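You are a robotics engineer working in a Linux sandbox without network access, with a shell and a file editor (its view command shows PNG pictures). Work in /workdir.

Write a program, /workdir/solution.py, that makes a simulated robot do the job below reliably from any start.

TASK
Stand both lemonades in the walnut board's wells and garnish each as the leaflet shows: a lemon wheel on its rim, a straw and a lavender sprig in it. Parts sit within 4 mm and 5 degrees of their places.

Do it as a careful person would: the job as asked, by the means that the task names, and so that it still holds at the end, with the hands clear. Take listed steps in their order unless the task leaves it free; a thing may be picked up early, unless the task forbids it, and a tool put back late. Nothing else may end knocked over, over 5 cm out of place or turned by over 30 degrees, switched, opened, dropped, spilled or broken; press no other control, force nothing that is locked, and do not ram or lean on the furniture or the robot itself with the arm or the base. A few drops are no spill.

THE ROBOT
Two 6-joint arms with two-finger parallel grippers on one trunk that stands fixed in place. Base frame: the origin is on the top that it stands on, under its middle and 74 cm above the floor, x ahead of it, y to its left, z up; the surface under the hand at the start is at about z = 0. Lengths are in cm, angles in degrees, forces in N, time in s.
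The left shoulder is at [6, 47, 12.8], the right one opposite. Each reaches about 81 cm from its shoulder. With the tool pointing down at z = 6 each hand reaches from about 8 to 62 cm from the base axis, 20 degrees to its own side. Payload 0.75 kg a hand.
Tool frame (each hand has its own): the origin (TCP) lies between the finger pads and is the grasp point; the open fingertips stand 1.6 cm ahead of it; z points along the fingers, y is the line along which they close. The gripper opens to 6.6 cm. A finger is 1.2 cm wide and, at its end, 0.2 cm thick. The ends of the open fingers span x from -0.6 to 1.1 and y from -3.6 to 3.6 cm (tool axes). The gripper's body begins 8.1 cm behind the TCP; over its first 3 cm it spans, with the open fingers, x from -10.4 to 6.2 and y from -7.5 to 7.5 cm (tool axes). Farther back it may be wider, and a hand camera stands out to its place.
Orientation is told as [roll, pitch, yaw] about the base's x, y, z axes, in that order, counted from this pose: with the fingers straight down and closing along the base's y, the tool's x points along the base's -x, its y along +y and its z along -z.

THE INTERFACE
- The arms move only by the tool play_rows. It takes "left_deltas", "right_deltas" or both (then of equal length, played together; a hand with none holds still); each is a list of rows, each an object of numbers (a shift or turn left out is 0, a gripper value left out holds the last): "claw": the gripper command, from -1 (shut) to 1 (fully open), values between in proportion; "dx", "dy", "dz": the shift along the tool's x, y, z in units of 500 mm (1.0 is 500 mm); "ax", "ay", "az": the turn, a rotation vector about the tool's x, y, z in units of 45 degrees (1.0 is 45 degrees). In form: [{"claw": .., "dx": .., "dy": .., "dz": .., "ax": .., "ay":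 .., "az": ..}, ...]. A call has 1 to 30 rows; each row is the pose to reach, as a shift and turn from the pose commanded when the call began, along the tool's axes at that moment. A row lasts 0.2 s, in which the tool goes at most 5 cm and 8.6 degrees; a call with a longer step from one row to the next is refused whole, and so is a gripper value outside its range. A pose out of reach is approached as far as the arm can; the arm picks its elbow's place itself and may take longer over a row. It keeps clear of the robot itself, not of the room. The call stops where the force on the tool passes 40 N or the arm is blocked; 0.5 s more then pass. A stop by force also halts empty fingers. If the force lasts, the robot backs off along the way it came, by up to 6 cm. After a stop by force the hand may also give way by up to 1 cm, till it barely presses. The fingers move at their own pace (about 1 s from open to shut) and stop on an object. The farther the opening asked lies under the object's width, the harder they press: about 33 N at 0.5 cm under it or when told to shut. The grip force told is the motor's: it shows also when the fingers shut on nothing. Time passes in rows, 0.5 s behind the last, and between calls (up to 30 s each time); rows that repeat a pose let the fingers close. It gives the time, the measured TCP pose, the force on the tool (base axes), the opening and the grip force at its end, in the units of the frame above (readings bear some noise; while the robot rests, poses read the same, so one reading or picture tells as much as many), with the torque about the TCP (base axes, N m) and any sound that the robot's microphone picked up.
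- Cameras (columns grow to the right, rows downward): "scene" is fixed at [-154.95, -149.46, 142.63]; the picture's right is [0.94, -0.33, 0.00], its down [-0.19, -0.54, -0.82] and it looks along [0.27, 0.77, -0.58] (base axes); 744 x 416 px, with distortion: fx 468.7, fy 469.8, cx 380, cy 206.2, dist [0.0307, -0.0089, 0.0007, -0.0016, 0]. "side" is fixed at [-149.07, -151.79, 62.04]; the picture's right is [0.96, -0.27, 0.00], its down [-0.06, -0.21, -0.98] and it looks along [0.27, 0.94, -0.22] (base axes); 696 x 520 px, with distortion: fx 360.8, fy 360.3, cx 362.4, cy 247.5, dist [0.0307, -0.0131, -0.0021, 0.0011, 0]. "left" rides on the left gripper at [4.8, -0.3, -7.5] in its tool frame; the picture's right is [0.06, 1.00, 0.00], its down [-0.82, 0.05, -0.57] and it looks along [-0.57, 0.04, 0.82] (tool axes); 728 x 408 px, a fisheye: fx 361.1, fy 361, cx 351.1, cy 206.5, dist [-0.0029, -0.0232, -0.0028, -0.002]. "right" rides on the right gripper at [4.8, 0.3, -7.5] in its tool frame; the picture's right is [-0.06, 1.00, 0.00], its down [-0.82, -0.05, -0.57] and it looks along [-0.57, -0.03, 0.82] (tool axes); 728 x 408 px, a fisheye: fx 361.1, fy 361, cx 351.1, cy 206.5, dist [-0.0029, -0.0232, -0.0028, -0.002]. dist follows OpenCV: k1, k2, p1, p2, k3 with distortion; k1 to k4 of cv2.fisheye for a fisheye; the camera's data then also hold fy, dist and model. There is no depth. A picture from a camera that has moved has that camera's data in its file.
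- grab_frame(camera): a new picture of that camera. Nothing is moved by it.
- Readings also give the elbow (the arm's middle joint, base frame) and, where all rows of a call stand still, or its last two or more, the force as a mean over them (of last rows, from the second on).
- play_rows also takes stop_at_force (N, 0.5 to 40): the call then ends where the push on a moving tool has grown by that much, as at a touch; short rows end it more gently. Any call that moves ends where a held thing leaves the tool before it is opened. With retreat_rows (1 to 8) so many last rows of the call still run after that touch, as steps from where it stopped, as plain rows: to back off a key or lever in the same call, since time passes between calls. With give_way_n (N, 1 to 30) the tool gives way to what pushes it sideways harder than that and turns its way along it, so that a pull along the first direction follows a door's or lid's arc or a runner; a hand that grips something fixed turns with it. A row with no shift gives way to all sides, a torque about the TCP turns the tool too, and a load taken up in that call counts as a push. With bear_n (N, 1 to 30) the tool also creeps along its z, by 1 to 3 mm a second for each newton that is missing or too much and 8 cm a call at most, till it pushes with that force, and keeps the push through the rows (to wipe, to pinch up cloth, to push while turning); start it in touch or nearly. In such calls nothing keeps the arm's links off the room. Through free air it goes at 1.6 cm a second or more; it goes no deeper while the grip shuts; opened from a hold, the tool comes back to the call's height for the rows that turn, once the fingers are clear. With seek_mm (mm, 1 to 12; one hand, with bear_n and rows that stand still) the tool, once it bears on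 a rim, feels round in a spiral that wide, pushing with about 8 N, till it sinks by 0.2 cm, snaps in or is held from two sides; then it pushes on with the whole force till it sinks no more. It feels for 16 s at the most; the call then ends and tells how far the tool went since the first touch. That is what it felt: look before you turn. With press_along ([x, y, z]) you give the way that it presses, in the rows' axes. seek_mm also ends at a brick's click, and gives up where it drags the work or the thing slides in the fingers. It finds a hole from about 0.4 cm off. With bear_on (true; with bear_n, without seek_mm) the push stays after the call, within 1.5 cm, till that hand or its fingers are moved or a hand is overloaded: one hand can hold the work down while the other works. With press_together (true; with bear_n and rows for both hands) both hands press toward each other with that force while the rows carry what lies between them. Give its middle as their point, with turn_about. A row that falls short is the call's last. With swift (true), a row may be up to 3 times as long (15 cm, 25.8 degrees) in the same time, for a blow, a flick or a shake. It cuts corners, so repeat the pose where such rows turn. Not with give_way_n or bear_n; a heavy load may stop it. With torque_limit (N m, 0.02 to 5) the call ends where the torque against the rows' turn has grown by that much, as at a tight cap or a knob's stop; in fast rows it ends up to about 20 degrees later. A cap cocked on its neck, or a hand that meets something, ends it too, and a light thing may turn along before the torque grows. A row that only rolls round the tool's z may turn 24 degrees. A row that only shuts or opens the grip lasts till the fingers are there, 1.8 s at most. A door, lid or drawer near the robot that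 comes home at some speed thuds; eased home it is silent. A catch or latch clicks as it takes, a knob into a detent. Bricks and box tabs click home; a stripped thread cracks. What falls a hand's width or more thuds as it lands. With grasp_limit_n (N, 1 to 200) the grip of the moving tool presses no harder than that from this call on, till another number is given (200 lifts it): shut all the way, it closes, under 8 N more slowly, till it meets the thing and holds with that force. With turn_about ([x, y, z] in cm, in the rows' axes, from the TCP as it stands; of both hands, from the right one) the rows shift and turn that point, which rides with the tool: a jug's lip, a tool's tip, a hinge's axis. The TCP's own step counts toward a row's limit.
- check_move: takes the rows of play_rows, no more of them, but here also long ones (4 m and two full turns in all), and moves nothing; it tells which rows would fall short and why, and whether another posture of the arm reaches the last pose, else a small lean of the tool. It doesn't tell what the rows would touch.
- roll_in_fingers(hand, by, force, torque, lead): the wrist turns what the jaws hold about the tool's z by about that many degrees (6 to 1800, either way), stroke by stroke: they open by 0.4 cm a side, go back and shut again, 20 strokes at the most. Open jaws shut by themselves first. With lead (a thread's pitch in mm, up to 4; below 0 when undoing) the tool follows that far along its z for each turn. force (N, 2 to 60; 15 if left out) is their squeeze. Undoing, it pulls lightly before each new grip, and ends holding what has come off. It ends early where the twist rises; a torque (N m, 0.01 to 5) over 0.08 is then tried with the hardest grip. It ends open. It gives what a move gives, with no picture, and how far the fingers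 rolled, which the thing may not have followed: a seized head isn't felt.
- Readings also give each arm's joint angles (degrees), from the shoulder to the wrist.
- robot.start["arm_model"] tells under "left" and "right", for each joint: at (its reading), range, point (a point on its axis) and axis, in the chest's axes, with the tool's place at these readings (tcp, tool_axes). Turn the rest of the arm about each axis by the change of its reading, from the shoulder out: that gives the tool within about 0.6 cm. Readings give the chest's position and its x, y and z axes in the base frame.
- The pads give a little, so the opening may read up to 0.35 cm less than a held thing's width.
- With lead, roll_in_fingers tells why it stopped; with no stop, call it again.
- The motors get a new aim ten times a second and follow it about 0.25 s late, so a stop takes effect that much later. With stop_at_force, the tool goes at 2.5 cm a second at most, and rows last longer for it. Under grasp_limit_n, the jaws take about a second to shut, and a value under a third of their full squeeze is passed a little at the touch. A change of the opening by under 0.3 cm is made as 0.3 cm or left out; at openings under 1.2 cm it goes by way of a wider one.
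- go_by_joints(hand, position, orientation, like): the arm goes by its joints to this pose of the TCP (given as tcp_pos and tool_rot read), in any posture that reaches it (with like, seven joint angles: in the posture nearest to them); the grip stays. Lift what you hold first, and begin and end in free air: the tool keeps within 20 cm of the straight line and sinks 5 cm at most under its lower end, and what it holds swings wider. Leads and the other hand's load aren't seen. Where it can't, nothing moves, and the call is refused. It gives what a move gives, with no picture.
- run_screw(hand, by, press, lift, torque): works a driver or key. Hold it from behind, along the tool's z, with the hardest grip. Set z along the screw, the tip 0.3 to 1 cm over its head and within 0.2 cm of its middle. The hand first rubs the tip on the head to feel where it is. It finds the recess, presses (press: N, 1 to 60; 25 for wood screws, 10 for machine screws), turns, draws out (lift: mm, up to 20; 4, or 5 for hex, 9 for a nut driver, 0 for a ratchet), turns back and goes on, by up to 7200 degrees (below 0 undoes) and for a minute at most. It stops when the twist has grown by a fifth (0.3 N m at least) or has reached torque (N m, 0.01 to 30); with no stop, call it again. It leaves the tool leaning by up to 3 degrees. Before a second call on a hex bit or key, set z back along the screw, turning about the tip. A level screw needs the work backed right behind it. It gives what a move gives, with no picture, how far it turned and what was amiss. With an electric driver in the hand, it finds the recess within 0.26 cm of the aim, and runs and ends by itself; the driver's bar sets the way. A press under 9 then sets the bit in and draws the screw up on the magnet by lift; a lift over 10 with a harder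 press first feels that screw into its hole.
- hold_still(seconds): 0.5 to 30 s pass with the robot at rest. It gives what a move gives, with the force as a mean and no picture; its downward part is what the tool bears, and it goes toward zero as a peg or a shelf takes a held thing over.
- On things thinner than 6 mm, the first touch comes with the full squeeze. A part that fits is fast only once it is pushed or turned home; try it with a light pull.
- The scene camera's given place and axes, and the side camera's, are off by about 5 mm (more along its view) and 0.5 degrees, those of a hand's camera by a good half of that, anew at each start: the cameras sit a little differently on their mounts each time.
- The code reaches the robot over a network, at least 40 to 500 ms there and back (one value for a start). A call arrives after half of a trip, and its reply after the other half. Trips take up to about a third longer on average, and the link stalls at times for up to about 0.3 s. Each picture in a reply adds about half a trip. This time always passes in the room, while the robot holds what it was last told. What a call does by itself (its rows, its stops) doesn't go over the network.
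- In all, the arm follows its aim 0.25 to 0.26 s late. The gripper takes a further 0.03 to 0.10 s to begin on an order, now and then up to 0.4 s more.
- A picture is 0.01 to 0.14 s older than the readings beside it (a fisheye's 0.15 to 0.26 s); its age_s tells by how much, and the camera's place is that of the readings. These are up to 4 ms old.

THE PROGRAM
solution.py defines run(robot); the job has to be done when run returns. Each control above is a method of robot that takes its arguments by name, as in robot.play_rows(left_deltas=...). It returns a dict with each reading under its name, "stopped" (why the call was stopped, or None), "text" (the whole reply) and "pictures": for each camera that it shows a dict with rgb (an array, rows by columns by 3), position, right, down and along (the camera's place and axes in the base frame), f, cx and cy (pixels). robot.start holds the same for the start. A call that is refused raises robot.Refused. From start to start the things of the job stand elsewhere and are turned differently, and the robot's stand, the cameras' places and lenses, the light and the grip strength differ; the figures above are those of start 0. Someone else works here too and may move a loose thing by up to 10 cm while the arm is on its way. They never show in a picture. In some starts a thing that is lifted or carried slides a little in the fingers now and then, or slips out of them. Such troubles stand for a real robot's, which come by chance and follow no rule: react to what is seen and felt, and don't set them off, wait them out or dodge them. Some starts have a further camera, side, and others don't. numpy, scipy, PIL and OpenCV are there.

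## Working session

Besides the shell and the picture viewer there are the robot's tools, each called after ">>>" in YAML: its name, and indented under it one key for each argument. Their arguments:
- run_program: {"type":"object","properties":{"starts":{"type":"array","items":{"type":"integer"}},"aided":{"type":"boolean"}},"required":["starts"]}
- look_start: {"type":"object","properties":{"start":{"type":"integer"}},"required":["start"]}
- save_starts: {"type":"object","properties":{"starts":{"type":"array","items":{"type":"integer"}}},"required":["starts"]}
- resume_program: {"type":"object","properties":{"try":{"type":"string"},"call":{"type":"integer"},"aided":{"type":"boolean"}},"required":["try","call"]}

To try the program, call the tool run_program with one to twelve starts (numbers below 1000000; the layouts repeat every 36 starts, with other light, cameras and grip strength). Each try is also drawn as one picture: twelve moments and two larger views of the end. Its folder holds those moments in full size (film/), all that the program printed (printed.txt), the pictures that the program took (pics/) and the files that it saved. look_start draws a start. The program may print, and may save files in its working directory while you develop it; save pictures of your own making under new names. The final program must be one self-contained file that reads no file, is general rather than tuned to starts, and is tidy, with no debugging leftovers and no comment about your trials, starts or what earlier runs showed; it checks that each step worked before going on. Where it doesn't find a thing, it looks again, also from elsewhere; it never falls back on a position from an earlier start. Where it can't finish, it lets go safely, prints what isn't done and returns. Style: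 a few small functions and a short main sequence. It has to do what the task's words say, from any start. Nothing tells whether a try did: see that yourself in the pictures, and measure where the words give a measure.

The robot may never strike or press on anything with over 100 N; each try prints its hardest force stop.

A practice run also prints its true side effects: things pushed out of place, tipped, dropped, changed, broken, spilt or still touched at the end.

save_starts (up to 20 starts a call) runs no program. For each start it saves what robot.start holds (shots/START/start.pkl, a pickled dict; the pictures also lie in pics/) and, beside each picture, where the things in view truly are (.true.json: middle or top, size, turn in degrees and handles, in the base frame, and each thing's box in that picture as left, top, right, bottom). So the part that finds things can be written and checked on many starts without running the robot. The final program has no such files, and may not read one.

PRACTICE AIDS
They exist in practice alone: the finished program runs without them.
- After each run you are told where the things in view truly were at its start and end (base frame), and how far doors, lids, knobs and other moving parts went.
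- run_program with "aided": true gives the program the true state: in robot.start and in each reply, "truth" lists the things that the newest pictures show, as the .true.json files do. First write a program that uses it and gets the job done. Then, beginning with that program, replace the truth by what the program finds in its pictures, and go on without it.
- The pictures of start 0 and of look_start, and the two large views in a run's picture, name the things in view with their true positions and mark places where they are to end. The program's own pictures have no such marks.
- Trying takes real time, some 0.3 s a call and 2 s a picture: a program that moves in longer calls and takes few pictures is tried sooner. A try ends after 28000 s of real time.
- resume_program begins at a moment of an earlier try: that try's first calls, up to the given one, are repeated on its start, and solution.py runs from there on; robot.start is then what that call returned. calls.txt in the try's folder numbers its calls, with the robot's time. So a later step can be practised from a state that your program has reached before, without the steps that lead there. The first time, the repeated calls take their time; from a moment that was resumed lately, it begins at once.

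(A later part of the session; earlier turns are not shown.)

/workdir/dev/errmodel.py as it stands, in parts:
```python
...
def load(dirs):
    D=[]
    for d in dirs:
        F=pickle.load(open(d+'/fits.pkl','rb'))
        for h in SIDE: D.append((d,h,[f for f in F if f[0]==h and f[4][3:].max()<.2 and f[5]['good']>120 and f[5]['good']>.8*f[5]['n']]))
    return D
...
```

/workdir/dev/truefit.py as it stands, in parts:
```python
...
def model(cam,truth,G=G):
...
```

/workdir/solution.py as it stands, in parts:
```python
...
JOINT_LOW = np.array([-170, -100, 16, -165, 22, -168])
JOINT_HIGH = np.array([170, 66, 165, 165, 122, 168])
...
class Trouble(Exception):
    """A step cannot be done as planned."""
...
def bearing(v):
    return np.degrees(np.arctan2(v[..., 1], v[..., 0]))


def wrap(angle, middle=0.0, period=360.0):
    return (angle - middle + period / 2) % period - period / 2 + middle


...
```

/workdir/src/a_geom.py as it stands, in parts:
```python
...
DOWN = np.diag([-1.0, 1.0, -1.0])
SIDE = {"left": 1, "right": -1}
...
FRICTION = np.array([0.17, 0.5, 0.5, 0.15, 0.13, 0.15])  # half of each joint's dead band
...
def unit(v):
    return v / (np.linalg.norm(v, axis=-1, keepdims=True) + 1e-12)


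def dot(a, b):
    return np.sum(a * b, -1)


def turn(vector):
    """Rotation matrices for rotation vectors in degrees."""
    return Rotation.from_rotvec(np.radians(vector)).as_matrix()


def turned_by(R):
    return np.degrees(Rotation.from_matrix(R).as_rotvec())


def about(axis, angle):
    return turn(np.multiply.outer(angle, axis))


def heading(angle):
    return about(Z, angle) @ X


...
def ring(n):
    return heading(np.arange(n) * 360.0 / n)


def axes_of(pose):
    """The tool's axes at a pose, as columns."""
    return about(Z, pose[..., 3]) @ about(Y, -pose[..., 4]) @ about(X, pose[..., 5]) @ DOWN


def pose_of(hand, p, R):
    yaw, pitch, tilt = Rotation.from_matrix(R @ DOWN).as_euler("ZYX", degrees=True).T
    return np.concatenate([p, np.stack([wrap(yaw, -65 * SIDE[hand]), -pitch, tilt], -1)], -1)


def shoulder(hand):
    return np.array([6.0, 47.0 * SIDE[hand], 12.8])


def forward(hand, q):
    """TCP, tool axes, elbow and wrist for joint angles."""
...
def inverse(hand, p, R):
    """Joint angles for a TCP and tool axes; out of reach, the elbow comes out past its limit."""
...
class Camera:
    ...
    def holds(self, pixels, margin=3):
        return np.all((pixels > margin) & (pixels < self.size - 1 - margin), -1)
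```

```bash
cd /workdir/src && cat > b_view.py <<'EOF'


# ---------------------------------------------------------------- pictures

# A finger in tool axes, y counted from its pad: the edges that the hand's camera sees, and its hull.
FINGER_EDGES = np.array([[1.71, 2.17, -2.78], [0.86, 0.03, 1.70], [-0.13, -0.01, 1.58], [-2.42, 0.64, -4.70]])
FINGER_HULL = np.vstack([FINGER_EDGES, [[2.3, 2.7, -5.0], [2.15, 2.65, -3.5], [2.15, 0.6, -3.5], [1.8, 3.2, -6.5],
                                        [-2.9, 0.7, -6.2], [-2.0, 3.4, -7.0], [1.5, 0.6, -7.0]]])
# Hues as log(red / green) and log(green / blue) in white light: their middles, then their spreads.
HUES = {"walnut": (0.23, 0.18, 0.08, 0.08), "bamboo": (0.24, 0.42, 0.13, 0.12), "lemon": (0.05, 0.95, 0.12, 0.36),
        "copper": (0.52, 0.56, 0.12, 0.2), "drink": (0.48, -0.52, 0.22, 0.22), "bloom": (0.14, -0.42, 0.11, 0.18),
        "leaf": (-0.13, 0.3, 0.08, 0.17)}


def finger_points(points, gap):
    """Points of both fingers at an opening."""
    return (points + Y * gap / 2) * np.array([[[1, 1, 1]], [[1, -1, 1]]])


def sample(image, pixels):
    return map_coordinates(image, [pixels[..., 1], pixels[..., 0]], order=1, mode="nearest")


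class View(Camera):
    """A hand camera's picture with its hue maps and the part of it that the fingers leave free."""

    def __init__(self, picture, tool, mount, gap):
        super().__init__(picture, *mount)
        self.tool, self.gap, self.maps = tool, gap, {}
        hidden = np.zeros(self.size[::-1], np.uint8)
        for hull in finger_points(FINGER_HULL, gap):
            cv2.fillConvexPoly(hidden, cv2.convexHull(self.pixels(dense(hull)).astype(np.int32)), 1)
        self.free = 1.0 - cv2.dilate(hidden, np.ones((7, 7)))
        self.p, self.R = tool[0] + tool[1] @ mount[0], tool[1] @ mount[1]
        rgb = picture["rgb"].astype(np.float32) + 6
        grey = (rgb.min(2) > 100) & (rgb.max(2) < np.minimum(255, 1.35 * rgb.min(2)))
        if grey.sum() > 500:
            rgb /= np.median(rgb[grey] / rgb[grey].mean(1, keepdims=True), 0)
        self.rgb = rgb
        red, green, blue = np.log(cv2.GaussianBlur(rgb, (0, 0), 0.7)).transpose(2, 0, 1)
        self.maps = {"light": np.log(rgb.mean(2)), "blue": rgb[..., 2] / 255, "rg": red - green, "gb": green - blue}

    def map(self, name):
        if name not in self.maps:
            rg, gb, rg_spread, gb_spread = HUES[name]
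            off = ((self.maps["rg"] - rg) / rg_spread) ** 2 + ((self.maps["gb"] - gb) / gb_spread) ** 2
            self.maps[name] = np.exp(-(off / 2.5) ** 2)
        return self.maps[name]

    def at(self, name, pixels):
        return sample(self.map(name), pixels)

    def shows(self, pixels):
        return self.holds(pixels) & (sample(self.free, pixels) > 0.5)

    def moved(self, change):
        """This view with the camera shifted (cm) and turned (degrees) about the TCP."""
        other = object.__new__(View)
        other.__dict__.update(self.__dict__)
        D, (p, R) = turn(change[3:6]), self.tool
        other.tool = p + change[:3], D @ R
        other.p, other.R = p + change[:3] + D @ (self.p - p), D @ self.R
        return other


def dense(corners):
    """Points on all the lines between some corners."""
    return np.linspace(corners[:, None], corners[None], 5).reshape(-1, 3)


def across(camera, points, along, outward):
    """Where the points of a curve show, and the curve's outward normals in the picture."""
    pixels = camera.pixels(points)
    normals = unit(camera.pixels(points + 0.01 * along) - pixels)[:, ::-1] * [1, -1]
    return pixels, normals * np.sign(dot(normals, camera.pixels(points + 0.01 * outward) - pixels))[:, None]


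def seek(view, curve, response, reach):
    """Look across a curve (points, tangents, normals) for the strongest response within reach.

    Gives which points show at all, which were found, and the found pixels with their normals.
    """
    pixels, normals = across(view, *curve)
    steps = np.arange(-reach, reach + 0.01, 0.25 if reach < 6 else 0.5)
    spots = pixels[:, None] + steps[:, None] * normals[:, None]
    strength = response(lambda name, d=0: view.at(name, spots + d * normals[:, None]))
    best = np.argmax(gaussian_filter1d(strength, 1.5, axis=1) * (1 - 0.3 * (steps / reach) ** 2), 1)
    hits = pixels + steps[best, None] * normals
    shown = view.shows(pixels) & view.shows(hits)
    found = shown & (strength.max(1) > 1) & (best > 0) & (best < len(steps) - 1)
    return shown, found, hits, normals


def fit_edges(model, guess, spread, reaches, edge_error=0.7):
    """Fit parameters so that a model's curves lie on the pictures' edges.

    model(x) lists (view, curve, response). Gives the parameters, the number of points that lie on
    an edge, their share of the points in view, and the edges' weighted misses with their slopes.
    """
    x = np.array(guess, float)
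    for reach in reaches:
        sights = [seek(view, curve, response, reach) for view, curve, response in model(x)]

        def misses(x):
            return np.concatenate([dot(view.pixels(curve[0][found]) - hits[found], normals[found])
                                   for (view, curve, _), (_, found, hits, normals) in zip(model(x), sights)])

        for _ in range(3):
            miss = misses(x)
            slopes = np.array([(misses(x + step) - miss) / step.sum() for step in np.diag(spread * 1e-3)]).T
            weight = 1 / (edge_error * np.sqrt(1 + (miss / max(0.6, reach / 4)) ** 2))
            A, b = slopes * weight[:, None], miss * weight
            step = np.linalg.lstsq(np.vstack([A, np.diag(1 / spread)]), -np.r_[b, (x - guess) / spread], rcond=None)[0]
            x = x + step
    good = int(np.sum(np.abs(misses(x)) < 1.2))
    return Fit(x, good, good / max(1, sum(sight[0].sum() for sight in sights)), A, b + A @ step)


class Fit:
    """What fit_edges found."""

    def __init__(self, x, count, share, slopes, misses):
        self.x, self.count, self.share, self.slopes, self.misses = x, count, share, slopes, misses


def peaks(score, cells, count, apart):
    """The best cells of a score, no two of them close together, with their scores."""
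    score, best = score.copy(), []
    for _ in range(count):
        i = np.argmax(score)
        best.append((cells[i], score[i]))
        score[np.linalg.norm(cells[:, :2] - cells[i, :2], axis=1) < apart] = -np.inf
    return best


def grid(low, high, step):
    return np.stack(np.meshgrid(*map(np.arange, low, high, np.broadcast_to(step, len(low))), indexing="ij"),
                    -1).reshape(-1, len(low))


def fit_mount(views, given):
    """Where the camera sits on the hand, from the open fingers' edges in a mean of pictures."""
    picture = dict(views[0].picture, rgb=np.mean([view.picture["rgb"] for view in views], 0))
    base = View(picture, (np.zeros(3), np.eye(3)), given, views[0].gap)
    base.free[:] = 1
    points = np.vstack([np.linspace(a, b, n)[1:-1] for a, b, n in zip(FINGER_EDGES, FINGER_EDGES[1:], (16, 8, 18))])
    along = np.repeat(unit(np.diff(FINGER_EDGES, axis=0)), (14, 6, 16), 0)
    outward = np.repeat([X, -Y, -Y], (14, 6, 16), 0)
    curve = finger_points(points, base.gap).reshape(-1, 3), *(finger_points(v, 0).reshape(-1, 3) for v in (along, outward))

    def response(at):
        return (at("blue", 0.7) - at("blue", -0.7)) * (at("blue", -4) < 0.35) * 20

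    fit = fit_edges(lambda x: [(base.moved(x), curve, response)], np.zeros(6), np.repeat([0.25, 0.3], 3), (25, 14, 6, 3, 2))
    seen = base.moved(fit.x)
    return (seen.p, seen.R) if fit.share > 0.7 else given


# ---------------------------------------------------------------- the board

BOARD_HALF, BOARD_TOP, BOARD_CORNER = np.array([12.5, 6.0]), 1.7, 2.2
WELL_OFFSET, WELL_RADIUS, WELL_FLOOR = 5.5, 3.15, 1.0


def rounded_outline(half, corner, n):
    """Points round a rounded rectangle, with their outward normals."""
    points = ring(n)[:, :2] * half
    points *= 1 / np.abs(points / half).max(1, keepdims=True)
    core = np.clip(points, corner - half, half - corner)
    normals = unit(points - core)
    return np.pad(core + corner * normals, ((0, 0), (0, 1))), np.pad(normals, ((0, 0), (0, 1)))


def silhouette(eye, middle, R, points, normals, low, high):
    """The outline of a prism along R's z as an eye sees it."""
    points, normals, up = middle + points @ R.T, normals @ R.T, R[:, 2]
    near_end = (dot(eye - points, normals) > 0) != (dot(eye - middle, up) > 0)
    return points + np.where(near_end, high, low)[:, None] * up, np.cross(up, normals), normals


def wells_of(board):
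    """The wells' middles on the table, the left one first."""
    return [np.r_[board[:2], 0] + side * WELL_OFFSET * heading(board[2]) for side in (1, -1)]


def board_edge(at):
    inside = np.maximum(at("rg", -2.5) + at("gb", -2.5), at("rg", -4.5) + at("gb", -4.5))
    return (at("blue", 0.7) - at("blue", -0.7)) * 25 * (inside - at("rg", 3) - at("gb", 3) > 0.1) * (at("blue", 3) > 0.25)


def well_edge(at):
    return (at("light", 0.7) - at("light", -0.7)) * 12 * (at("walnut", 2.5) > 0.3) * (at("rg", -4) > 0.1)


def board_curves(view, board, eye, wells=True):
    """The board's outline and the far edges of its wells, as fit_edges wants them."""
    outline = rounded_outline(BOARD_HALF, BOARD_CORNER, 140)
    curves = [(view, silhouette(eye, np.r_[board[:2], 0], about(Z, board[2]), *outline, 0, BOARD_TOP), board_edge)]
    for well in wells_of(board) if wells else []:
        far = ring(40)[dot(ring(40), unit(well - eye)) > 0.15]
        curves.append((view, (well + BOARD_TOP * Z + WELL_RADIUS * far, np.cross(Z, far), far), well_edge))
    return curves


def spot_board(view, count=3):
    """Likely places [x, y, yaw] of the board: a walnut patch of its shape on bright ground."""
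    cells = grid((-10, -45), (50, 45), 0.5).reshape(120, 180, 2)
    pixels = view.pixels(np.pad(cells, ((0, 0), (0, 0), (0, 1)), constant_values=1.2))
    wood, shown = view.at("walnut", pixels), view.shows(pixels)
    bright = (view.at("blue", pixels) > 0.4) * (view.at("rg", pixels) < 0.1)
    scores, yaws = [], np.arange(0, 180, 6)
    for yaw in yaws:
        local = np.abs(grid((-17, -17), (17.1, 17.1), 0.5) @ about(Z, yaw)[:2, :2]).reshape(69, 69, 2)
        inner, outer = (np.all(local < BOARD_HALF + margin, -1) * 1.0 for margin in (0, 3))
        scores.append(sum(cv2.filter2D(image * shown, -1, kernel, borderType=cv2.BORDER_CONSTANT) for image, kernel in
                          ((wood - 0.3 - 0.5 * bright, inner), (0.3 * bright - wood, outer - inner))))
    places = np.c_[cells.reshape(-1, 2), yaws[np.argmax(scores, 0).ravel()]]
    return [place for place, _ in peaks(np.max(scores, 0).ravel(), places, count, 5)]


def sight_board(view, board, spread=(0.6, 1.0), reaches=(10, 6, 3, 2), wells=True):
    """Fit how the camera is off its pose from the look of the board at a known place."""
    return fit_edges(lambda x: board_curves(view.moved(x), board, view.p, wells), np.zeros(6), np.repeat(spread, 3), reaches)


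def relative_to(board, p, R):
    B = about(Z, board[2])
    return B.T @ (p - np.r_[board[:2], 0]), B.T @ R


def board_sighting(view, guesses):
    """Measure a view's camera against the board; None if the board is at none of the guesses.

    Gives the board's place as this view has it, and a function that tells how badly a camera pose
    and a place of the board go with the picture.
    """
    fits = [(sight_board(view, guess, (2.0, 3.0), (16, 10, 6, 3, 2)), guess) for guess in guesses]
    fit, board = max(fits, key=lambda pair: pair[0].count * pair[0].share)
    if fit.count < 70 or fit.share < 0.6:
        return None
    seen, B = view.moved(fit.x), about(Z, board[2])
    p0, R0 = relative_to(board, seen.p, seen.R)
    lever = seen.tool[0] - seen.p
    Q, T = np.linalg.qr(fit.slopes)
    wobble = T * np.repeat([0.1, 0.2], 3)
    whiten = np.linalg.inv(np.linalg.cholesky(np.eye(6) + wobble @ wobble.T))

    def misfit(p, R, board):
        p, R = relative_to(board, p, R)
        D = B @ R @ R0.T @ B.T
        return whiten @ (Q.T @ fit.misses + T @ np.r_[B @ (p - p0) + D @ lever - lever, turned_by(D)])

    return board, misfit
EOF
cat > c_arm.py <<'EOF'


# ---------------------------------------------------------------- arms

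# The hand as balls [x, y, z, radius] in tool axes; the fingers' y is counted from the pad.
FINGER_BALLS = np.array([[0.3, 0.1, 1.1, 0.55], [0.3, 0.4, 0.1, 0.75], [0.2, 0.9, -1.2, 1.0], [0.8, 1.4, -2.7, 1.2],
                         [-0.9, 1.4, -2.7, 1.2], [1.0, 1.6, -4.6, 1.4], [-1.5, 1.6, -4.6, 1.4], [0.6, 2.0, -6.8, 1.8],
                         [-1.5, 2.0, -6.8, 1.8]])
BODY_BALLS = np.array([[-0.4, y, -10.6, 3.0] for y in (-5.2, -1.8, 1.8, 5.2)] + [
    [5.0, 0, -8.3, 1.6], [-8.0, 0, -10.6, 3.0], [-4.5, 0, -11.5, 2.6], [0, 0, -14.5, 4.0], [0, 0, -20, 3.6]])
# Prior spreads of an arm's calibration: six joint offsets, a shift, and a turn of the camera.
CALIBRATION_SPREAD = np.array([1.5, 1.2, 1.2, 3.5, 1.8, 3.5, 0.35, 0.35, 0.25, 0.2, 0.2, 0.2])
OPEN = 6.6


class Arm:
    """One arm: where it truly is, what its camera sees, and how to move it against its joints' friction."""

    def __init__(self, robot, hand):
        self.robot, self.hand = robot, hand
        self.calibration, self.slack, self.load = np.zeros(12), np.zeros(6), np.zeros((0, 4))
        self.read(robot.start)
        p, R = forward(hand, self.q)[:2]
        self.picture = robot.start["pictures"][hand]
        eye, axes = self.given_eye(self.picture)
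        self.given_mount = self.mount = R.T @ (eye - p), R.T @ axes

    @staticmethod
    def given_eye(picture):
        axes = np.array([picture["right"], picture["down"], picture["along"]], float).T
        return np.array(picture["position"], float), Rotation.from_matrix(axes).as_matrix()

    def read(self, reply):
        R = Rotation.from_euler("xyz", reply[self.hand + "_tool_rot"], degrees=True).as_matrix() @ DOWN
        self.q = inverse(self.hand, np.array(reply[self.hand + "_tcp_pos"], float), R)
        self.gap, self.reply = reply[self.hand + "_finger_gap"], reply

    def true_tool(self, q, calibration=None):
        calibration = self.calibration if calibration is None else calibration
        p, R = forward(self.hand, q + calibration[:6])[:2]
        return p + calibration[6:9], R

    def true_mount(self, calibration=None):
        D = turn((self.calibration if calibration is None else calibration)[9:])
        return 1.6 * Z + D @ (self.mount[0] - 1.6 * Z), D @ self.mount[1]

    @property
    def tool(self):
        return self.true_tool(self.q)

    @property
    def pose(self):
        return pose_of(self.hand, *self.tool)

    def joints(self, poses):
        """The readings at which the tool truly has these poses."""
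        return inverse(self.hand, poses[..., :3] - self.calibration[6:9], axes_of(poses)) - self.calibration[:6]

    def view_of(self, picture, gap):
        eye, axes = self.given_eye(picture)
        R = axes @ self.given_mount[1].T
        q = inverse(self.hand, eye - R @ self.given_mount[0], R)
        view = View(picture, self.true_tool(q), self.true_mount(), gap)
        view.q = q
        return view

    def look(self):
        self.wait(0.5)
        return self.view_of(self.robot.grab_frame(camera=self.hand)["pictures"][self.hand], self.gap)

    def wait(self, seconds):
        self.read(self.robot.hold_still(seconds=seconds))

    def balls(self, poses, gap=None):
        """Centres and radii of balls that fill the arm, the hand and its load at some poses."""
        fingers = finger_points(FINGER_BALLS[:, :3], self.gap if gap is None else gap).reshape(-1, 3)
        local = np.vstack([fingers, BODY_BALLS[:, :3], self.load[:, :3]])
        hand = poses[..., None, :3] + local @ np.swapaxes(axes_of(poses), -1, -2)
        elbow, wrist = forward(self.hand, self.joints(poses))[2:]
        links = [shoulder(self.hand) + t * (elbow - shoulder(self.hand)) for t in (0.4, 0.6, 0.8, 1)]
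        links += [elbow + t * (wrist - elbow) for t in (0.2, 0.4, 0.6, 0.8)]
        radii = np.r_[np.tile(FINGER_BALLS[:, 3], 2), BODY_BALLS[:, 3], self.load[:, 3], [3.2] * 8]
        return np.concatenate([hand, np.stack(links, -2)], -2), radii

    def play(self, poses, **options):
        """Play rows through some poses. Each joint is led by its friction's dead band, and eased at the end."""
        slack, last, aims = self.slack, self.q, [self.q + FRICTION * self.slack]
        for q in self.joints(poses):
            slack, last = np.clip(slack + (q - last) / 0.05, -1, 1), q
            aims.append(q + FRICTION * slack)
        aims = np.array(aims + [aims[-1], last])
        elbow, wrist = forward(self.hand, aims)[2:]
        aims[:, 1] -= 0.02 * np.linalg.norm((wrist - shoulder(self.hand))[:, :2], axis=1)
        aims[:, 2] -= 0.017 * np.linalg.norm((wrist - elbow)[:, :2], axis=1)
        p, R = forward(self.hand, aims)[:2]
        rows = np.c_[(p[1:] - p[0]) @ R[0] / 50, turned_by(R[0].T @ R[1:]) / 45]
        rows = [dict(zip(("dx", "dy", "dz", "ax", "ay", "az"), row)) for row in rows.tolist()]
        self.read(self.robot.play_rows(**{self.hand + "_deltas": rows}, **options))
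        self.slack = np.clip((last - self.q) / FRICTION, -1, 1)
        return not self.reply["stopped"]

    def move(self, *corners, step=2.5, **options):
        """Go straight from corner to corner; False if something stopped the arm."""
        poses = polyline([self.pose, *corners], step, 2 * step)[1:]
        parts = np.array_split(poses, int(np.ceil(len(poses) / 27)))
        return all(self.play(part, **options) for part in parts)

    def settle(self, goal, within=0.1, tries=6, step=1.5):
        """Move to a pose and correct till the readings agree with it."""
        for _ in range(tries):
            self.move(goal, step=step)
            miss = self.pose - goal
            if np.linalg.norm(miss[:3]) < within and np.abs(miss[3:]).max() < 0.3 + 2 * within:
                break

    def grip(self, gap, force=None):
        limit = {"grasp_limit_n": force} if force else {}
        rows = [{"claw": float(np.clip(2 * gap / OPEN - 1, -1, 1))}] * 4
        self.read(self.robot.play_rows(**{self.hand + "_deltas": rows}, **limit))


def polyline(corners, step, turn_step):
    """Poses along straight lines between corners, evenly spaced."""
    poses = [corners[0]]
    for a, b in zip(corners, corners[1:]):
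        n = max(np.linalg.norm((b - a)[:3]) / step, turning(a, b) / turn_step, 1)
        poses += list(np.linspace(a, b, int(np.ceil(n)) + 1)[1:])
    return np.array(poses)


def turning(a, b):
    """An upper bound on the angle through which the tool turns from pose a to pose b."""
    yaw, pitch, tilt = np.moveaxis(np.abs(b - a)[..., 3:], -1, 0)
    lean = np.sin(np.radians(np.maximum(np.abs(a[..., 4]), np.abs(b[..., 4]))))
    return np.sqrt(yaw ** 2 + pitch ** 2 + tilt ** 2 + 2 * yaw * tilt * lean)


def calibrate(arms, sightings, board):
    """Fit both arms' calibrations and the board's place to all sightings (arm, readings, misfit) of the board."""
    def misfits(x):
        rows = [x[3:] / np.tile(CALIBRATION_SPREAD, len(arms))]
        for arm, q, misfit in sightings:
            calibration = x[3:].reshape(-1, 12)[arms.index(arm)]
            (p, R), (eye, axes) = arm.true_tool(q, calibration), arm.true_mount(calibration)
            row = misfit(p + R @ eye, R @ axes, x[:3])
            rows.append(row / (1 + row @ row / 40) ** 0.25)
        return np.concatenate(rows)

    x = least_squares(misfits, np.concatenate([board] + [arm.calibration for arm in arms]), max_nfev=12).x
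    for arm, calibration in zip(arms, x[3:].reshape(-1, 12)):
        arm.calibration = calibration
    return x[:3]
EOF
cat > ../dev/lib.py <<'EOF'
import glob,pickle,sys,time,os
for f in sorted(glob.glob('/workdir/src/[a-y]_*.py')): exec(compile(open(f).read(),f,'exec'))
np.set_printoptions(precision=2,suppress=True,linewidth=200)
class Fake:
    def __init__(s,start): s.start=start
EOF
cat > ../dev/t_cal.py <<'EOF'
from lib import *
for d in sorted(glob.glob('../runs/00[45]_*')):
    L=pickle.load(open(d+'/log.pkl','rb'));F=pickle.load(open(d+'/fits.pkl','rb'));tr=L[0][1]['truth']
    tb=[t for t in tr if 'board' in t['name']][0];tb=np.r_[tb['centre'][:2],tb['yaw']%180]
    arms=[Arm(Fake(L[0][1]),h) for h in SIDE];S=[];board=None;t0=time.time();msg=''
    for a in arms[::-1]:
        pics=[f for f in F if f[0]==a.hand]
        a.mount=fit_mount([a.view_of(f[2],6.6) for f in pics[:6]],a.given_mount);msg+=f' {a.mount[0]-a.given_mount[0]} '
        for f in pics[1:]:
            v=a.view_of(f[2],6.6);n=sum(s[0] is a for s in S)
            s=board_sighting(v,spot_board(v) if n<1 else [board]+spot_board(v,1))
            msg+='+' if s else '-'
            if s:
                S.append((a,v.q,s[1]));board=calibrate(arms,S,s[0] if board is None else board)
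    print(d[-8:],msg,board-tb,'%.0fs'%(time.time()-t0))
    for a in arms:
        E=[]
        for f in F:
            if f[0]!=a.hand or f[4][3:].max()>.12 or f[5]['good']<.8*f[5]['n']: continue
            v=a.view_of(f[2],6.6);eye,ax=a.given_eye(f[2]);piv=np.array(f[1][a.hand+'_tcp_pos']);D=turn(f[3][:3])
            pt,Rt=relative_to(tb,piv+D@(eye-piv)+f[3][3:],D@ax);p,R=relative_to(board,v.p,v.R)
            E.append(np.r_[p-pt,turned_by(R@Rt.T)])
        E=np.array(E);print('  ',a.hand[0],len(E),'mean',E.mean(0),'sd',E.std(0),'chi',np.round([np.sum(m(*(lambda T,M:(T[0]+T[1]@M[0],T[1]@M[1]))(a.true_tool(q),a.true_mount()),board)**2) for b,q,m in S if b is a]).astype(int))
EOF
cd ../dev; python3 t_cal.py
```

```text
4_start0  [ 0.28  0.15 -0.5 ] ++++++++-+ [0.06 0.22 0.16] ++++++++-- [ 0.15 -0.04  0.38] 10s
   l 7 mean [ 0.22  0.21  0.45 -0.26 -0.1  -0.06] sd [0.14 0.14 0.11 0.31 0.17 0.19] chi [ 2  6  7 23 99  3  5 26]
   r 5 mean [-0.02  0.44  0.59 -0.45  0.36 -0.27] sd [0.12 0.26 0.15 0.38 0.25 0.14] chi [  5   3  51   3   8   6 288  23 203]
_start12  [ 0.02  0.12 -0.14] +-++++++++++ [-0.16  0.25  0.05] +-++++++-+++ [-0.19  0.11  0.21] 11s
   l 12 mean [ 0.35  0.1   0.01 -0.03  0.31  0.21] sd [0.05 0.1  0.13 0.12 0.13 0.1 ] chi [1 9 1 4 3 2 1 0 2 1]
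   r 9 mean [-0.07 -0.26  0.31  0.26  0.35  0.2 ] sd [0.41 0.36 0.25 0.55 0.69 0.24] chi [  2   5   1   2   4   2   3 102   2   0   1]
_start19  [ 0.05 -0.1  -0.09] ++++++++++++ [-0.22  0.12  0.05] ++++++++++++ [-0.02  0.39  0.46] 13s
   l 13 mean [ 0.17 -0.12  0.24  0.17 -0.01  0.13] sd [0.18 0.15 0.1  0.15 0.17 0.15] chi [  4 131  11   1   1   5   3   4   0   3   7   4]
   r 5 mean [-0.34  0.18  0.36 -0.27 -0.02  0.05] sd [0.08 0.06 0.09 0.05 0.11 0.08] chi [ 4 14  8  1  1  2  2  4  2  4  1  2]
5_start2  [-0.2  -0.12 -0.07] ++++++++++++ [-0.11 -0.07  0.02] ++++++++-+++ [-0.09  0.3   0.29] 12s
   l 12 mean [ 0.39 -0.08  0.29  0.18  0.13  0.14] sd [0.16 0.17 0.17 0.23 0.22 0.16] chi [  1 109 147   1   4   1   2   3 234   3   1]
   r 7 mean [-0.12  0.    0.48 -0.02  0.19  0.04] sd [0.1  0.09 0.16 0.12 0.16 0.08] chi [3 6 5 1 1 1 1 2 8 2 1 1]
_start24  [ 0.07 -0.41 -0.07] ++++++++++++ [-0.18 -0.06  0.45] +--+++++++++ [-0.19 -0.24 -0.45] 11s
   l 8 mean [0.4  0.08 0.28 0.19 0.24 0.45] sd [0.22 0.2  0.11 0.47 0.37 0.26] chi [ 2  2  4  3  3  1 94  5  4  0]
   r 5 mean [-0.21 -0.02  0.32 -0.23 -0.04  0.41] sd [0.11 0.26 0.05 0.33 0.12 0.13] chi [ 3  2 10  1  1  2  2  1 94  3  0  0]
_start28  [-0.23  0.02 -0.21] ++++++++++++ [ 0.02  0.04 -0.44] +-++++++++++ [-0.52  0.27 -0.23] 11s
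   l 13 mean [ 0.2   0.37  0.25 -0.34  0.03  0.37] sd [0.16 0.16 0.15 0.17 0.24 0.11] chi [3 5 0 0 3 1 4 5 3 1 3]
   r 8 mean [-0.29  0.05  0.27 -0.25 -0.09  0.16] sd [0.18 0.07 0.24 0.17 0.38 0.11] chi [  2   1   5   1   1   1   2   4 242   5   1   1]
5_start6  [0.07 0.24 0.  ] ++++++++++++ [-0.1   0.05 -0.  ] ++++++++++++ [0.56 0.52 0.5 ] 12s
   l 8 mean [ 0.12  0.47  0.42 -0.64 -0.04  0.1 ] sd [0.12 0.13 0.13 0.24 0.2  0.19] chi [ 2 84 40  2  5  7  1  2  9  4  3  4]
   r 8 mean [-0.3   0.19  0.42 -0.22  0.06 -0.02] sd [0.09 0.11 0.12 0.18 0.14 0.07] chi [2 1 7 1 1 2 3 3 4 3 2 2]
```

```bash
cd /workdir/src && python3 - <<'EOF'
s=open('b_view.py').read()
s=s.replace('''    return (at("blue", 0.7) - at("blue", -0.7)) * 25 * (inside''','''    return (at("blue", 0.7 - GLARE) - at("blue", -0.7 - GLARE)) * 25 * (inside''')
s=s.replace('''# Hues as log''','''GLARE = 0.4  # pixels by which the bright table eats into darker things
# Hues as log''')
open('b_view.py','w').write(s)
EOF
cat > d_plan.py <<'EOF'


# ---------------------------------------------------------------- planning
# Obstacles are upright cylinders, one a row: [x, y, radius, bottom, top].

TABLE = np.array([[0, 0, 300, -50, 0.0]])
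MAST = np.array([[0, 0, 5.2, 0, 11], [0, 0, 2.6, 0, 90]])
LEAFLET_ZONE = np.array([[131 + 0.7 * z, 0, 100, 0, z + 3] for z in range(0, 25, 4)])
UNSURVEYED = np.array([[0, 0, 300, 0, 23.0]])
RANDOM = np.random.default_rng(1)


def as_obstacles(centres, radii):
    radii = np.broadcast_to(radii, len(centres))
    return np.c_[centres[:, :2], radii, centres[:, 2] - radii, centres[:, 2] + radii]


def distance_to(obstacles, points):
    """How far each point is from the nearest obstacle; below 0 inside one."""
    x, y, z = points.astype(np.float32).reshape(-1, 3).T
    nearest = np.full(len(x), 1e3, np.float32)
    for ox, oy, radius, bottom, top in obstacles.tolist():
        side, over = np.sqrt((x - ox) ** 2 + (y - oy) ** 2) - radius, np.maximum(bottom - z, z - top)
        corner = np.sqrt(np.maximum(side, 0) ** 2 + np.maximum(over, 0) ** 2)
        nearest = np.minimum(nearest, corner + np.minimum(np.maximum(side, over), 0))
    return nearest.reshape(points.shape[:-1])


def clearance(arm, poses, obstacles, gap=None):
    centres, radii = arm.balls(poses, gap)
    return np.min(distance_to(obstacles, centres) - radii, -1)


def joint_room(arm, poses):
    """Degrees to the nearest joint limit."""
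    q = arm.joints(poses)
    return np.minimum(q - JOINT_LOW, JOINT_HIGH - q).min(-1)


def route(arm, goal, obstacles, upright=False, wish=3.0):
    """Corners of a clear way to the goal. If upright, the tool leans no more than at its two ends."""
    start = arm.pose
    ends = clearance(arm, np.array([start, goal]), obstacles)
    room = min(0, *joint_room(arm, np.array([start, goal]))) - 1.5

    def cost(paths):
        steps = np.linalg.norm(np.diff(paths, axis=1) * [1, 1, 1, 0.15, 0.15, 0.15], axis=-1)
        run = np.pad(np.cumsum(steps, 1), ((0, 0), (1, 0)))
        allowed = np.minimum(wish, np.minimum(ends[0] + 0.15 * run, ends[1] + 0.15 * (run[:, -1:] - run)))
        clear = clearance(arm, paths, obstacles)
        strain = np.maximum(room - joint_room(arm, paths), 0).max(1)
        strain += np.abs(np.diff(arm.joints(paths), axis=1)).max((1, 2)) > 90
        tight = np.maximum(allowed - clear, 0)
        safe = (strain == 0) & np.all(clear > np.minimum(allowed - 0.25, 0.9), 1)
        return run[:, -1] + 30 * tight.max(1) ** 2 + 60 * np.mean(tight, 1) + 20 * strain + 100 * ~safe, safe

    direct = polyline([start, goal], 1, 3)
    price, safe = cost(direct[None])
    if safe[0] and price[0] < np.linalg.norm((goal - start) * [1, 1, 1, 0.15, 0.15, 0.15]) + 3:
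        return [goal]
    spread = np.array([6, 6, 5, 25, 10, 8]) * ([1, 1, 1, 1, 0, 0] if upright else 1)
    for attempt in range(3):
        lifted = np.linspace(start, goal, 3) + np.multiply.outer([0, 4, 8, 13, 18], [0, 0, 1, 0, 0, 0])[:, None]
        elite = np.vstack([lifted, np.linspace(start, goal, 5)[None, 1:4]])
        for scale in np.geomspace(1 + attempt / 2, 0.12, 9):
            noise = RANDOM.normal(size=(130, 3, 6)) * (RANDOM.random((130, 3, 1)) < 0.6)
            vias = np.vstack([elite, elite[RANDOM.integers(len(elite), size=130)] + noise * spread * scale])
            corners = np.concatenate([np.tile(start, (len(vias), 1, 1)), vias, np.tile(goal, (len(vias), 1, 1))], 1)
            paths = np.linspace(corners[:, :-1], corners[:, 1:], 8, endpoint=False, axis=2).reshape(len(vias), -1, 6)
            elite = vias[np.argsort(cost(np.concatenate([paths, corners[:, -1:]], 1))[0])[:10]]
        for vias in elite:
            if cost(polyline([start, *vias, goal], 0.8, 3)[None])[1][0]:
                return [*vias, goal]
    raise Trouble(f"no clear way for the {arm.hand} arm")


def travel(arm, goal, obstacles, upright=False):
    if not arm.move(*route(arm, goal, obstacles, upright), step=2.0 if len(arm.load) else 2.8):
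        raise Trouble(f"the {arm.hand} arm was stopped on its way: {arm.reply['stopped']}")


def vantages(arm, points, distance, obstacles, screens=None, room=2.5, count=5000):
    """Random clear poses from which the hand's camera has all the points in its picture, and the camera's places."""
    eye = View(arm.picture, (np.zeros(3), np.eye(3)), arm.true_mount(), arm.gap)
    angles = RANDOM.uniform([-175, -35, -50], [175, 65, 50], (count, 3)) + [-65 * SIDE[arm.hand], 0, 0]
    R = axes_of(np.pad(angles, ((0, 0), (3, 0))))
    rays = eye.rays(RANDOM.uniform([0.25, 0.1], [0.75, 0.8], (count, 2)) * eye.size)
    target = eye.p + rays * RANDOM.uniform(*distance, (count, 1))
    poses = np.c_[points.mean(0) - np.einsum("nij,nj->ni", R, target), angles]
    pixels = eye.pixels((points - poses[:, None, :3]) @ R)
    keep = (joint_room(arm, poses) > 2) & np.all(eye.holds(pixels, 14) & eye.shows(pixels), 1)
    poses, eyes = poses[keep], (poses[:, :3] + R @ eye.p)[keep]
    if len(poses):
        keep = clearance(arm, poses, obstacles) > room
        if screens is not None:
            keep &= distance_to(screens, np.linspace(eyes[:, None], points, 24)[1:-1]).min((0, 2)) > 0
        poses, eyes = poses[keep], eyes[keep]
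    return poses, eyes


def effort(arm, poses):
    return np.linalg.norm((poses - arm.pose) * [1, 1, 1, 0.15, 0.15, 0.15], axis=-1)


def go_to_best(arm, poses, scores, obstacles, upright=False):
    """Travel to the best of some poses to which there is a way."""
    for i in np.argsort(-scores)[:4]:
        try:
            corners = route(arm, poses[i], obstacles, upright)
        except Trouble:
            continue
        if not arm.move(*corners, step=2.0 if len(arm.load) else 2.8):
            raise Trouble(f"the {arm.hand} arm was stopped on its way: {arm.reply['stopped']}")
        return poses[i]
    raise Trouble(f"the {arm.hand} arm has no clear way to where it is needed")
EOF
cat > e_cell.py <<'EOF'


# ---------------------------------------------------------------- the work place

class Cell:
    """Both arms and all that is known about the things on the table."""

    def __init__(self, robot):
        self.arms = self.left, self.right = Arm(robot, "left"), Arm(robot, "right")
        self.board, self.things, self.views = None, {}, []

    def obstacles(self, arm, *ignored):
        other = self.arms[arm is self.left]
        rows = [TABLE, MAST, LEAFLET_ZONE, as_obstacles(*other.balls(other.pose))]
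        rows += [shape for name, shape in self.things.items() if name not in ignored]
        return np.vstack(rows)

    def screens(self, arm, *ignored):
        """What may stand in the line of sight of an arm's camera."""
        return self.obstacles(arm, "unsurveyed", *ignored)[1:]

    def park(self, arm):
        side = SIDE[arm.hand]
        travel(arm, np.array([19, 38 * side, 33, -50 * side, 10, 0.0]), self.obstacles(arm))


def board_corners(board):
    return np.r_[board[:2], BOARD_TOP] + rounded_outline(BOARD_HALF, BOARD_CORNER, 16)[0] @ about(Z, board[2]).T


def first_sighting(cell, arm):
    """Look for the board from one high place after another."""
    side = SIDE[arm.hand]
    for pose in ([19, 26, 31, -88, -5, 0], [24, 22, 30, -80, -8, 0], [15, 24, 31, -95, -5, 0], [16, 34, 34, -85, 0, 0]):
        travel(arm, np.array(pose, float) * [1, side, 1, side, 1, 1], cell.obstacles(arm))
        view = arm.look()
        sighting = board_sighting(view, spot_board(view))
        if sighting:
            return view, sighting
    raise Trouble("the board is not to be seen")


def calibrate_arm(cell, arm, sightings, count=9):
    """Photograph the board from postures that differ as much as can be, and fit the arm's errors to that."""
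    view, sighting = first_sighting(cell, arm)
    views = []
    for _ in range(2 * count):
        views.append(view)
        if sighting:
            sightings.append((arm, view.q, sighting[1]))
            arm.mount = fit_mount(views, arm.given_mount)
            cell.board = calibrate(cell.arms, sightings, sighting[0] if cell.board is None else cell.board)
        taken = np.array([q for owner, q, _ in sightings if owner is arm])
        if len(taken) >= count:
            cell.views += [arm.view_of(view.picture, view.gap) for view in views]
            return
        obstacles = cell.obstacles(arm)
        poses, _ = vantages(arm, board_corners(cell.board), (28, 44), obstacles, cell.screens(arm), 3.0, 20000)
        novelty = np.linalg.norm((arm.joints(poses)[:, None] - [v.q for v in views]) * [2, 1.5, 1, 1, 1, 0.4], axis=-1)
        go_to_best(arm, poses, novelty.min(1) - 0.3 * effort(arm, poses), obstacles)
        view = arm.look()
        sighting = board_sighting(view, [cell.board] + spot_board(view, 1))
    raise Trouble("the board was seen too seldom to calibrate the arm")


def get_ready(cell):
    """Raise both hands and calibrate both arms."""
    cell.things["unsurveyed"] = UNSURVEYED
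    for arm in cell.arms:
        arm.move(arm.pose + np.r_[0, 0, np.clip(30.5 - arm.pose[2], 0, None), 0, 0, 0])
        cell.park(arm)
    sightings = []
    for arm in (cell.right, cell.left):
        calibrate_arm(cell, arm, sightings)
        cell.park(arm)
EOF
cat > ../dev/devkit.py <<'EOF'


# ======== development only
import pickle, time, traceback, io
np.set_printoptions(precision=2, suppress=True, linewidth=200)
OUT = []; REC = []; CTX = {}
def say(*a):
    s = io.StringIO(); print(*a, file=s); OUT.append('%6.1f ' % CTX.get('t', 0) + s.getvalue().rstrip())
class Spy:
    """Records every call."""
    def __init__(s, robot): s.robot, s.start, s.n, s.Refused = robot, robot.start, 0, robot.Refused
    def __getattr__(s, name):
        def call(**kw):
            r = getattr(s.robot, name)(**kw); s.n += 1
            if 'time_s' in r: CTX['t'] = r['time_s']
            if r.get('truth'): CTX['truth'] = r['truth']
            odd = {k: v for k, v in r.items() if v and ('reach' in k or 'sound' in k or 'short' in k or k == 'stopped' or 'heard' in k or 'micro' in k)}
            if odd: say('!!', s.n, name, odd)
            return r
        return call
_look = Arm.look
def _spy_look(self):
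    v = _look(self)
    REC.append(dict(hand=self.hand, picture=v.picture, tool=v.tool, mount=self.true_mount(), gap=v.gap, q=v.q, n=self.robot.n,
                    truth=CTX.get('truth'), tag=CTX.get('tag', ''), reply={k: x for k, x in self.reply.items() if k not in ('pictures', 'truth', 'text')}))
    return v
Arm.look = _spy_look
def truth(cell, fresh=True):
    """True things in the cell's frame."""
    if fresh: cell.left.robot.grab_frame(camera='scene')
    T = CTX['truth']
    if 'gauge' not in CTX:
        b = [t for t in T if 'board' in t['name']][0]
        a = wrap(cell.board[2] - b['yaw'], 0, 180); R = about(Z, a)
        CTX['gauge'] = a, R, np.r_[cell.board[:2], 0] - R @ np.r_[b['centre'][:2], 0]
    a, R, d = CTX['gauge']; out = {}
    for t in T:
        k = {'walnut': 'board', 'slim': 'glass', 'slit': 'wheel', 'copper': 'straw', 'cut': 'sprig', 'white': 'vase', 'bamboo': 'holder', 'steel': 'dish'}.get(t['name'].split()[0], t['name'])
        out.setdefault(k, []).append(np.r_[R @ t['centre'] + d, t['yaw'] + a, t['tilt']])
    return out
def dev_run(robot, body):
    CTX['truth'] = robot.start.get('truth'); spy = Spy(robot); t0 = time.time()
    cell = Cell(spy)
    try: body(cell)
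    except Exception: say(traceback.format_exc()); print('CRASH', OUT[-1][-300:])
    say('real %.0f s' % (time.time() - t0))
    open('out.txt', 'w').write('\n'.join(OUT) + '\n')
    start = {k: v for k, v in robot.start.items()}
    pickle.dump(dict(rec=REC, start=start, gauge=CTX.get('gauge'), board=cell.board, keep=CTX.get('keep'),
                     cal={a.hand: (a.calibration, a.mount) for a in cell.arms}), open('rec.pkl', 'wb'))
EOF
cat > ../dev/mk.sh <<'EOF'
#!/bin/bash
# usage: mk.sh experiment.py  -> solution.py with the dev kit
cd /workdir; cat src/[a-y]_*.py dev/devkit.py dev/$1 > solution.py; python3 -m py_compile solution.py
EOF
chmod +x ../dev/mk.sh; cat > ../dev/ex4.py <<'EOF'
def true_things(cell):
    T=truth(cell);th=cell.things;th.clear();b=cell.board
    th['board']=np.array([[*(b[:2]+s*heading(b[2])[:2]),7.5,0,1.7] for s in(-6.5,0,6.5)])
    for i,g in enumerate(T['glass']): th[f'glass{i}']=np.array([[*g[:2],2.9,0,g[2]+7.5]])
    for i,g in enumerate(T['vase']): th[f'vase{i}']=np.array([[*g[:2],2.5,0,7]])
    for i,g in enumerate(T['straw']): th[f'straw{i}']=np.array([[*g[:2],.5,0,20.6]])
    for i,g in enumerate(T['sprig']):
        d=about(Z,g[3])@about(Y,g[4])@Z;th[f'sprig{i}']=as_obstacles(g[:3]+np.arange(-3,11,1.5)[:,None]*d,1.6)
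    for k,hl,r,z in(('holder',3,3.5,5),('dish',2.7,4.6,3.6)):
        g=T[k][0];th[k]=np.array([[*(g[:2]+s*hl*heading(g[3])[:2]),r,0,z] for s in(-1,1)])
    for i,g in enumerate(T['wheel']): th[f'wheel{i}']=np.array([[*(g[:2]+s*heading(g[3])[:2]),.6,0,g[2]+2.5-abs(s)*.4] for s in(-2,-1,0,1,2)])
    return T
def observe(cell,arm,pts,dist,direction,*ign,tag=''):
    obs=cell.obstacles(arm);poses,eyes=vantages(arm,pts,dist,obs,None,2.5,20000)
    go_to_best(arm,poses,dot(unit(eyes-pts.mean(0)),unit(np.array(direction,float))),obs);CTX['tag']=tag
    return arm.look()
def state(a): return f"pose {a.pose} F {a.reply[a.hand+'_ft_force']} gap {a.gap} grip {a.reply[a.hand+'_gripper_force']}"
def glass_test(cell,T,i,well,pitch,watch):
    L,R=cell.arms;g=T['glass'][i];name=f'glass{i}';H=12.5
    yaws=np.arange(-150,30,10.);P=np.array([[*g[:2],H,y,pitch,0] for y in yaws]);up=np.array([0,0,7,0,0,0.])
    obs=cell.obstacles(L,name);c=np.minimum(clearance(L,P,obs),clearance(L,P+up,obs));c[joint_room(L,P)<2]=-9
    p=P[np.argmax(np.minimum(c,4)-.01*abs(yaws+80))];say('clear',c.max(),p)
    p[:2]-=(axes_of(p)@[.3,0,.9])[:2]
    travel(L,p+up,cell.obstacles(L));L.settle(p+up);CTX['tag']='glass above';L.look()
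    L.settle(p+up*.6);L.look();L.settle(p);CTX['tag']='glass around';L.look();say(state(L))
    L.grip(0,25);L.wait(.5);CTX['tag']='glass held';L.look();say(state(L),truth(cell)['glass'][i]-g)
    foot=axes_of(L.pose).T@(np.r_[g[:2],0]-L.pose[:3]);ax=axes_of(L.pose).T@Z
    L.move(p+up*.3,step=.7);L.settle(p+up*.6);CTX['tag']='glass lifted';L.look();say(state(L),truth(cell)['glass'][i]-g)
    del cell.things[name];L.load=np.array([[*(foot+ax*h),3.1] for h in(2.8,5,8,11)])
    q=np.r_[0,0,0,bearing(well-shoulder('left')),pitch,0];q[:3]=well+Z*3.2-axes_of(q)@foot
    travel(L,q,cell.obstacles(L),True);L.settle(q);CTX['tag']='glass over well';L.look()
    t=truth(cell)['glass'][i];say(state(L),'true-well',t-np.r_[well+Z*7.5,0,0])
    for d in watch: observe(cell,R,well+Z*2.5+4*ring(8),(20,28),d,tag='watch')
    q[:2]-=(t[:2]-well[:2])
    for z in(2.4,2,1.6,1.2,.8,.4,0):
        q[2]=z-(axes_of(q)@foot)[2];L.move(q,step=.3);say(z,state(L),'true-well',truth(cell)['glass'][i]-np.r_[well+Z*7.5,0,0])
    CTX['tag']='watch down';R.look();L.grip(6.6);L.load=L.load[:0];say(state(L),'true-well',truth(cell)['glass'][i]-np.r_[well+Z*7.5,0,0])
    L.move(L.pose+up,step=1);CTX['tag']='glass left';L.look();R.look();say('true-well',truth(cell)['glass'][i]-np.r_[well+Z*7.5,0,0])
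    cell.things[name]=np.array([[*well[:2],2.9,0,16]])
def body(cell):
    get_ready(cell);say(cell.board,[a.calibration for a in cell.arms])
    T=true_things(cell);say('gauge',CTX['gauge'][0],CTX['gauge'][2]);W=wells_of(cell.board)
    glass_test(cell,T,0,W[1],30,[(0,-1,.5),(1,-1,.6),(1,-.3,1)])
    glass_test(cell,T,1,W[0],30,[(1,-.5,.6),(-.6,-1,.8)])
def run(robot): dev_run(robot,body)
EOF
../dev/mk.sh ex4.py
```

```text
(no output)
```

>>> run_program:
  starts: [3]
  aided: true

```text
start 3: the program ran to its end; ended at 2 s after 1 calls; force stops 0; side effects: none; picture: runs/008_start3/film.png
truly, at the start (base frame, cm): walnut serving board middle [18.0, 4.5, 0.9], turned -93.0 degrees; slim lemonade glass middle [5.2, 10.1, 7.5], turned -68.0 degrees; slit lemon wheel middle [20.1, -21.1, 3.2], turned 9.0 degrees; copper straw middle [33.7, -22.4, 10.6], turned -70.0 degrees; cut lavender sprig middle [29.3, 18.6, 11.2], turned -89.0 degrees; slim lemonade glass middle [7.5, 26.5, 7.5], turned -72.0 degrees; slit lemon wheel middle [21.0, -26.6, 3.2], turned 9.0 degrees; copper straw middle [35.6, -27.7, 10.6], turned -70.0 degrees; cut lavender sprig middle [15.7, 32.7, 11.2], turned -91.0 degrees; leaflet middle [48.0, 12.8, 13.3], turned -103.0 degrees; white bud vase middle [28.6, 21.1, 3.5], turned -88.0 degrees; steel garnish dish middle [23.8, -23.3, 1.8], turned -81.0 degrees; bamboo straw holder middle [34.6, -25.0, 2.5], turned -70.0 degrees; white bud vase middle [14.6, 35.0, 3.5], turned -89.0 degrees
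truly, at the end (base frame, cm): walnut serving board middle [18.0, 4.5, 0.9], turned -93.0 degrees; slim lemonade glass middle [5.2, 10.1, 7.5], turned -68.0 degrees; slit lemon wheel middle [20.1, -21.1, 3.2], turned 9.0 degrees; copper straw middle [33.7, -22.4, 10.6], turned -70.0 degrees; cut lavender sprig middle [29.3, 18.6, 11.2], turned -89.0 degrees; slim lemonade glass middle [7.5, 26.5, 7.5], turned -72.0 degrees; slit lemon wheel middle [21.0, -26.6, 3.2], turned 9.0 degrees; copper straw middle [35.6, -27.7, 10.6], turned -70.0 degrees; cut lavender sprig middle [15.7, 32.7, 11.2], turned -91.0 degrees; leaflet middle [48.0, 12.8, 13.3], turned -103.0 degrees; white bud vase middle [28.6, 21.1, 3.5], turned -88.0 degrees; steel garnish dish middle [23.8, -23.3, 1.8], turned -81.0 degrees; bamboo straw holder middle [34.6, -25.0, 2.5], turned -70.0 degrees; white bud vase middle [14.6, 35.0, 3.5], turned -89.0 degrees
CRASH rn Rotation.from_rotvec(np.radians(vector)).as_matrix()
           ~~~~~~~~~~~~~~~~~~~~^^^^^^^^^^^^^^^^^^^^
  File "scipy/spatial/transform/_rotation.pyx", line 1280, in scipy.spatial.transform._rotation.Rotation.from_rotvec
ValueError: Expected `rot_vec` to have shape (3,) or (N, 3), got (1, 26, 3)
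```

```bash
cd /workdir/dev; cat ../runs/008*/out.txt
```

```text
   1.7 Traceback (most recent call last):
  File "solution.py", line 773, in dev_run
    try: body(cell)
         ~~~~^^^^^^
  File "solution.py", line 820, in body
    get_ready(cell);say(cell.board,[a.calibration for a in cell.arms])
    ~~~~~~~~~^^^^^^
  File "solution.py", line 725, in get_ready
    cell.park(arm)
    ~~~~~~~~~^^^^^
  File "solution.py", line 678, in park
    travel(arm, np.array([19, 38 * side, 33, -50 * side, 10, 0.0]), self.obstacles(arm))
    ~~~~~~^^^^^^^^^^^^^^^^^^^^^^^^^^^^^^^^^^^^^^^^^^^^^^^^^^^^^^^^^^^^^^^^^^^^^^^^^^^^^^
  File "solution.py", line 617, in travel
    if not arm.move(*route(arm, goal, obstacles, upright), step=2.0 if len(arm.load) else 2.8):
                     ~~~~~^^^^^^^^^^^^^^^^^^^^^^^^^^^^^^^
  File "solution.py", line 597, in route
    price, safe = cost(direct[None])
                  ~~~~^^^^^^^^^^^^^^
  File "solution.py", line 589, in cost
    clear = clearance(arm, paths, obstacles)
  File "solution.py", line 569, in clearance
    centres, radii = arm.balls(poses, gap)
                     ~~~~~~~~~^^^^^^^^^^^^
  File "solution.py", line 465, in balls
    hand = poses[..., None, :3] + local @ np.swapaxes(axes_of(poses), -1, -2)
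                                                      ~~~~~~~^^^^^^^
  File "solution.py", line 70, in axes_of
    return about(Z, pose[..., 3]) @ about(Y, -pose[..., 4]) @ about(X, pose[..., 5]) @ DOWN
           ~~~~~^^^^^^^^^^^^^^^^^
  File "solution.py", line 49, in about
    return turn(np.multiply.outer(angle, axis))
  File "solution.py", line 41, in turn
    return Rotation.from_rotvec(np.radians(vector)).as_matrix()
           ~~~~~~~~~~~~~~~~~~~~^^^^^^^^^^^^^^^^^^^^
  File "scipy/spatial/transform/_rotation.pyx", line 1280, in scipy.spatial.transform._rotation.Rotation.from_rotvec
ValueError: Expected `rot_vec` to have shape (3,) or (N, 3), got (1, 26, 3)
   1.7 real 1 s
```

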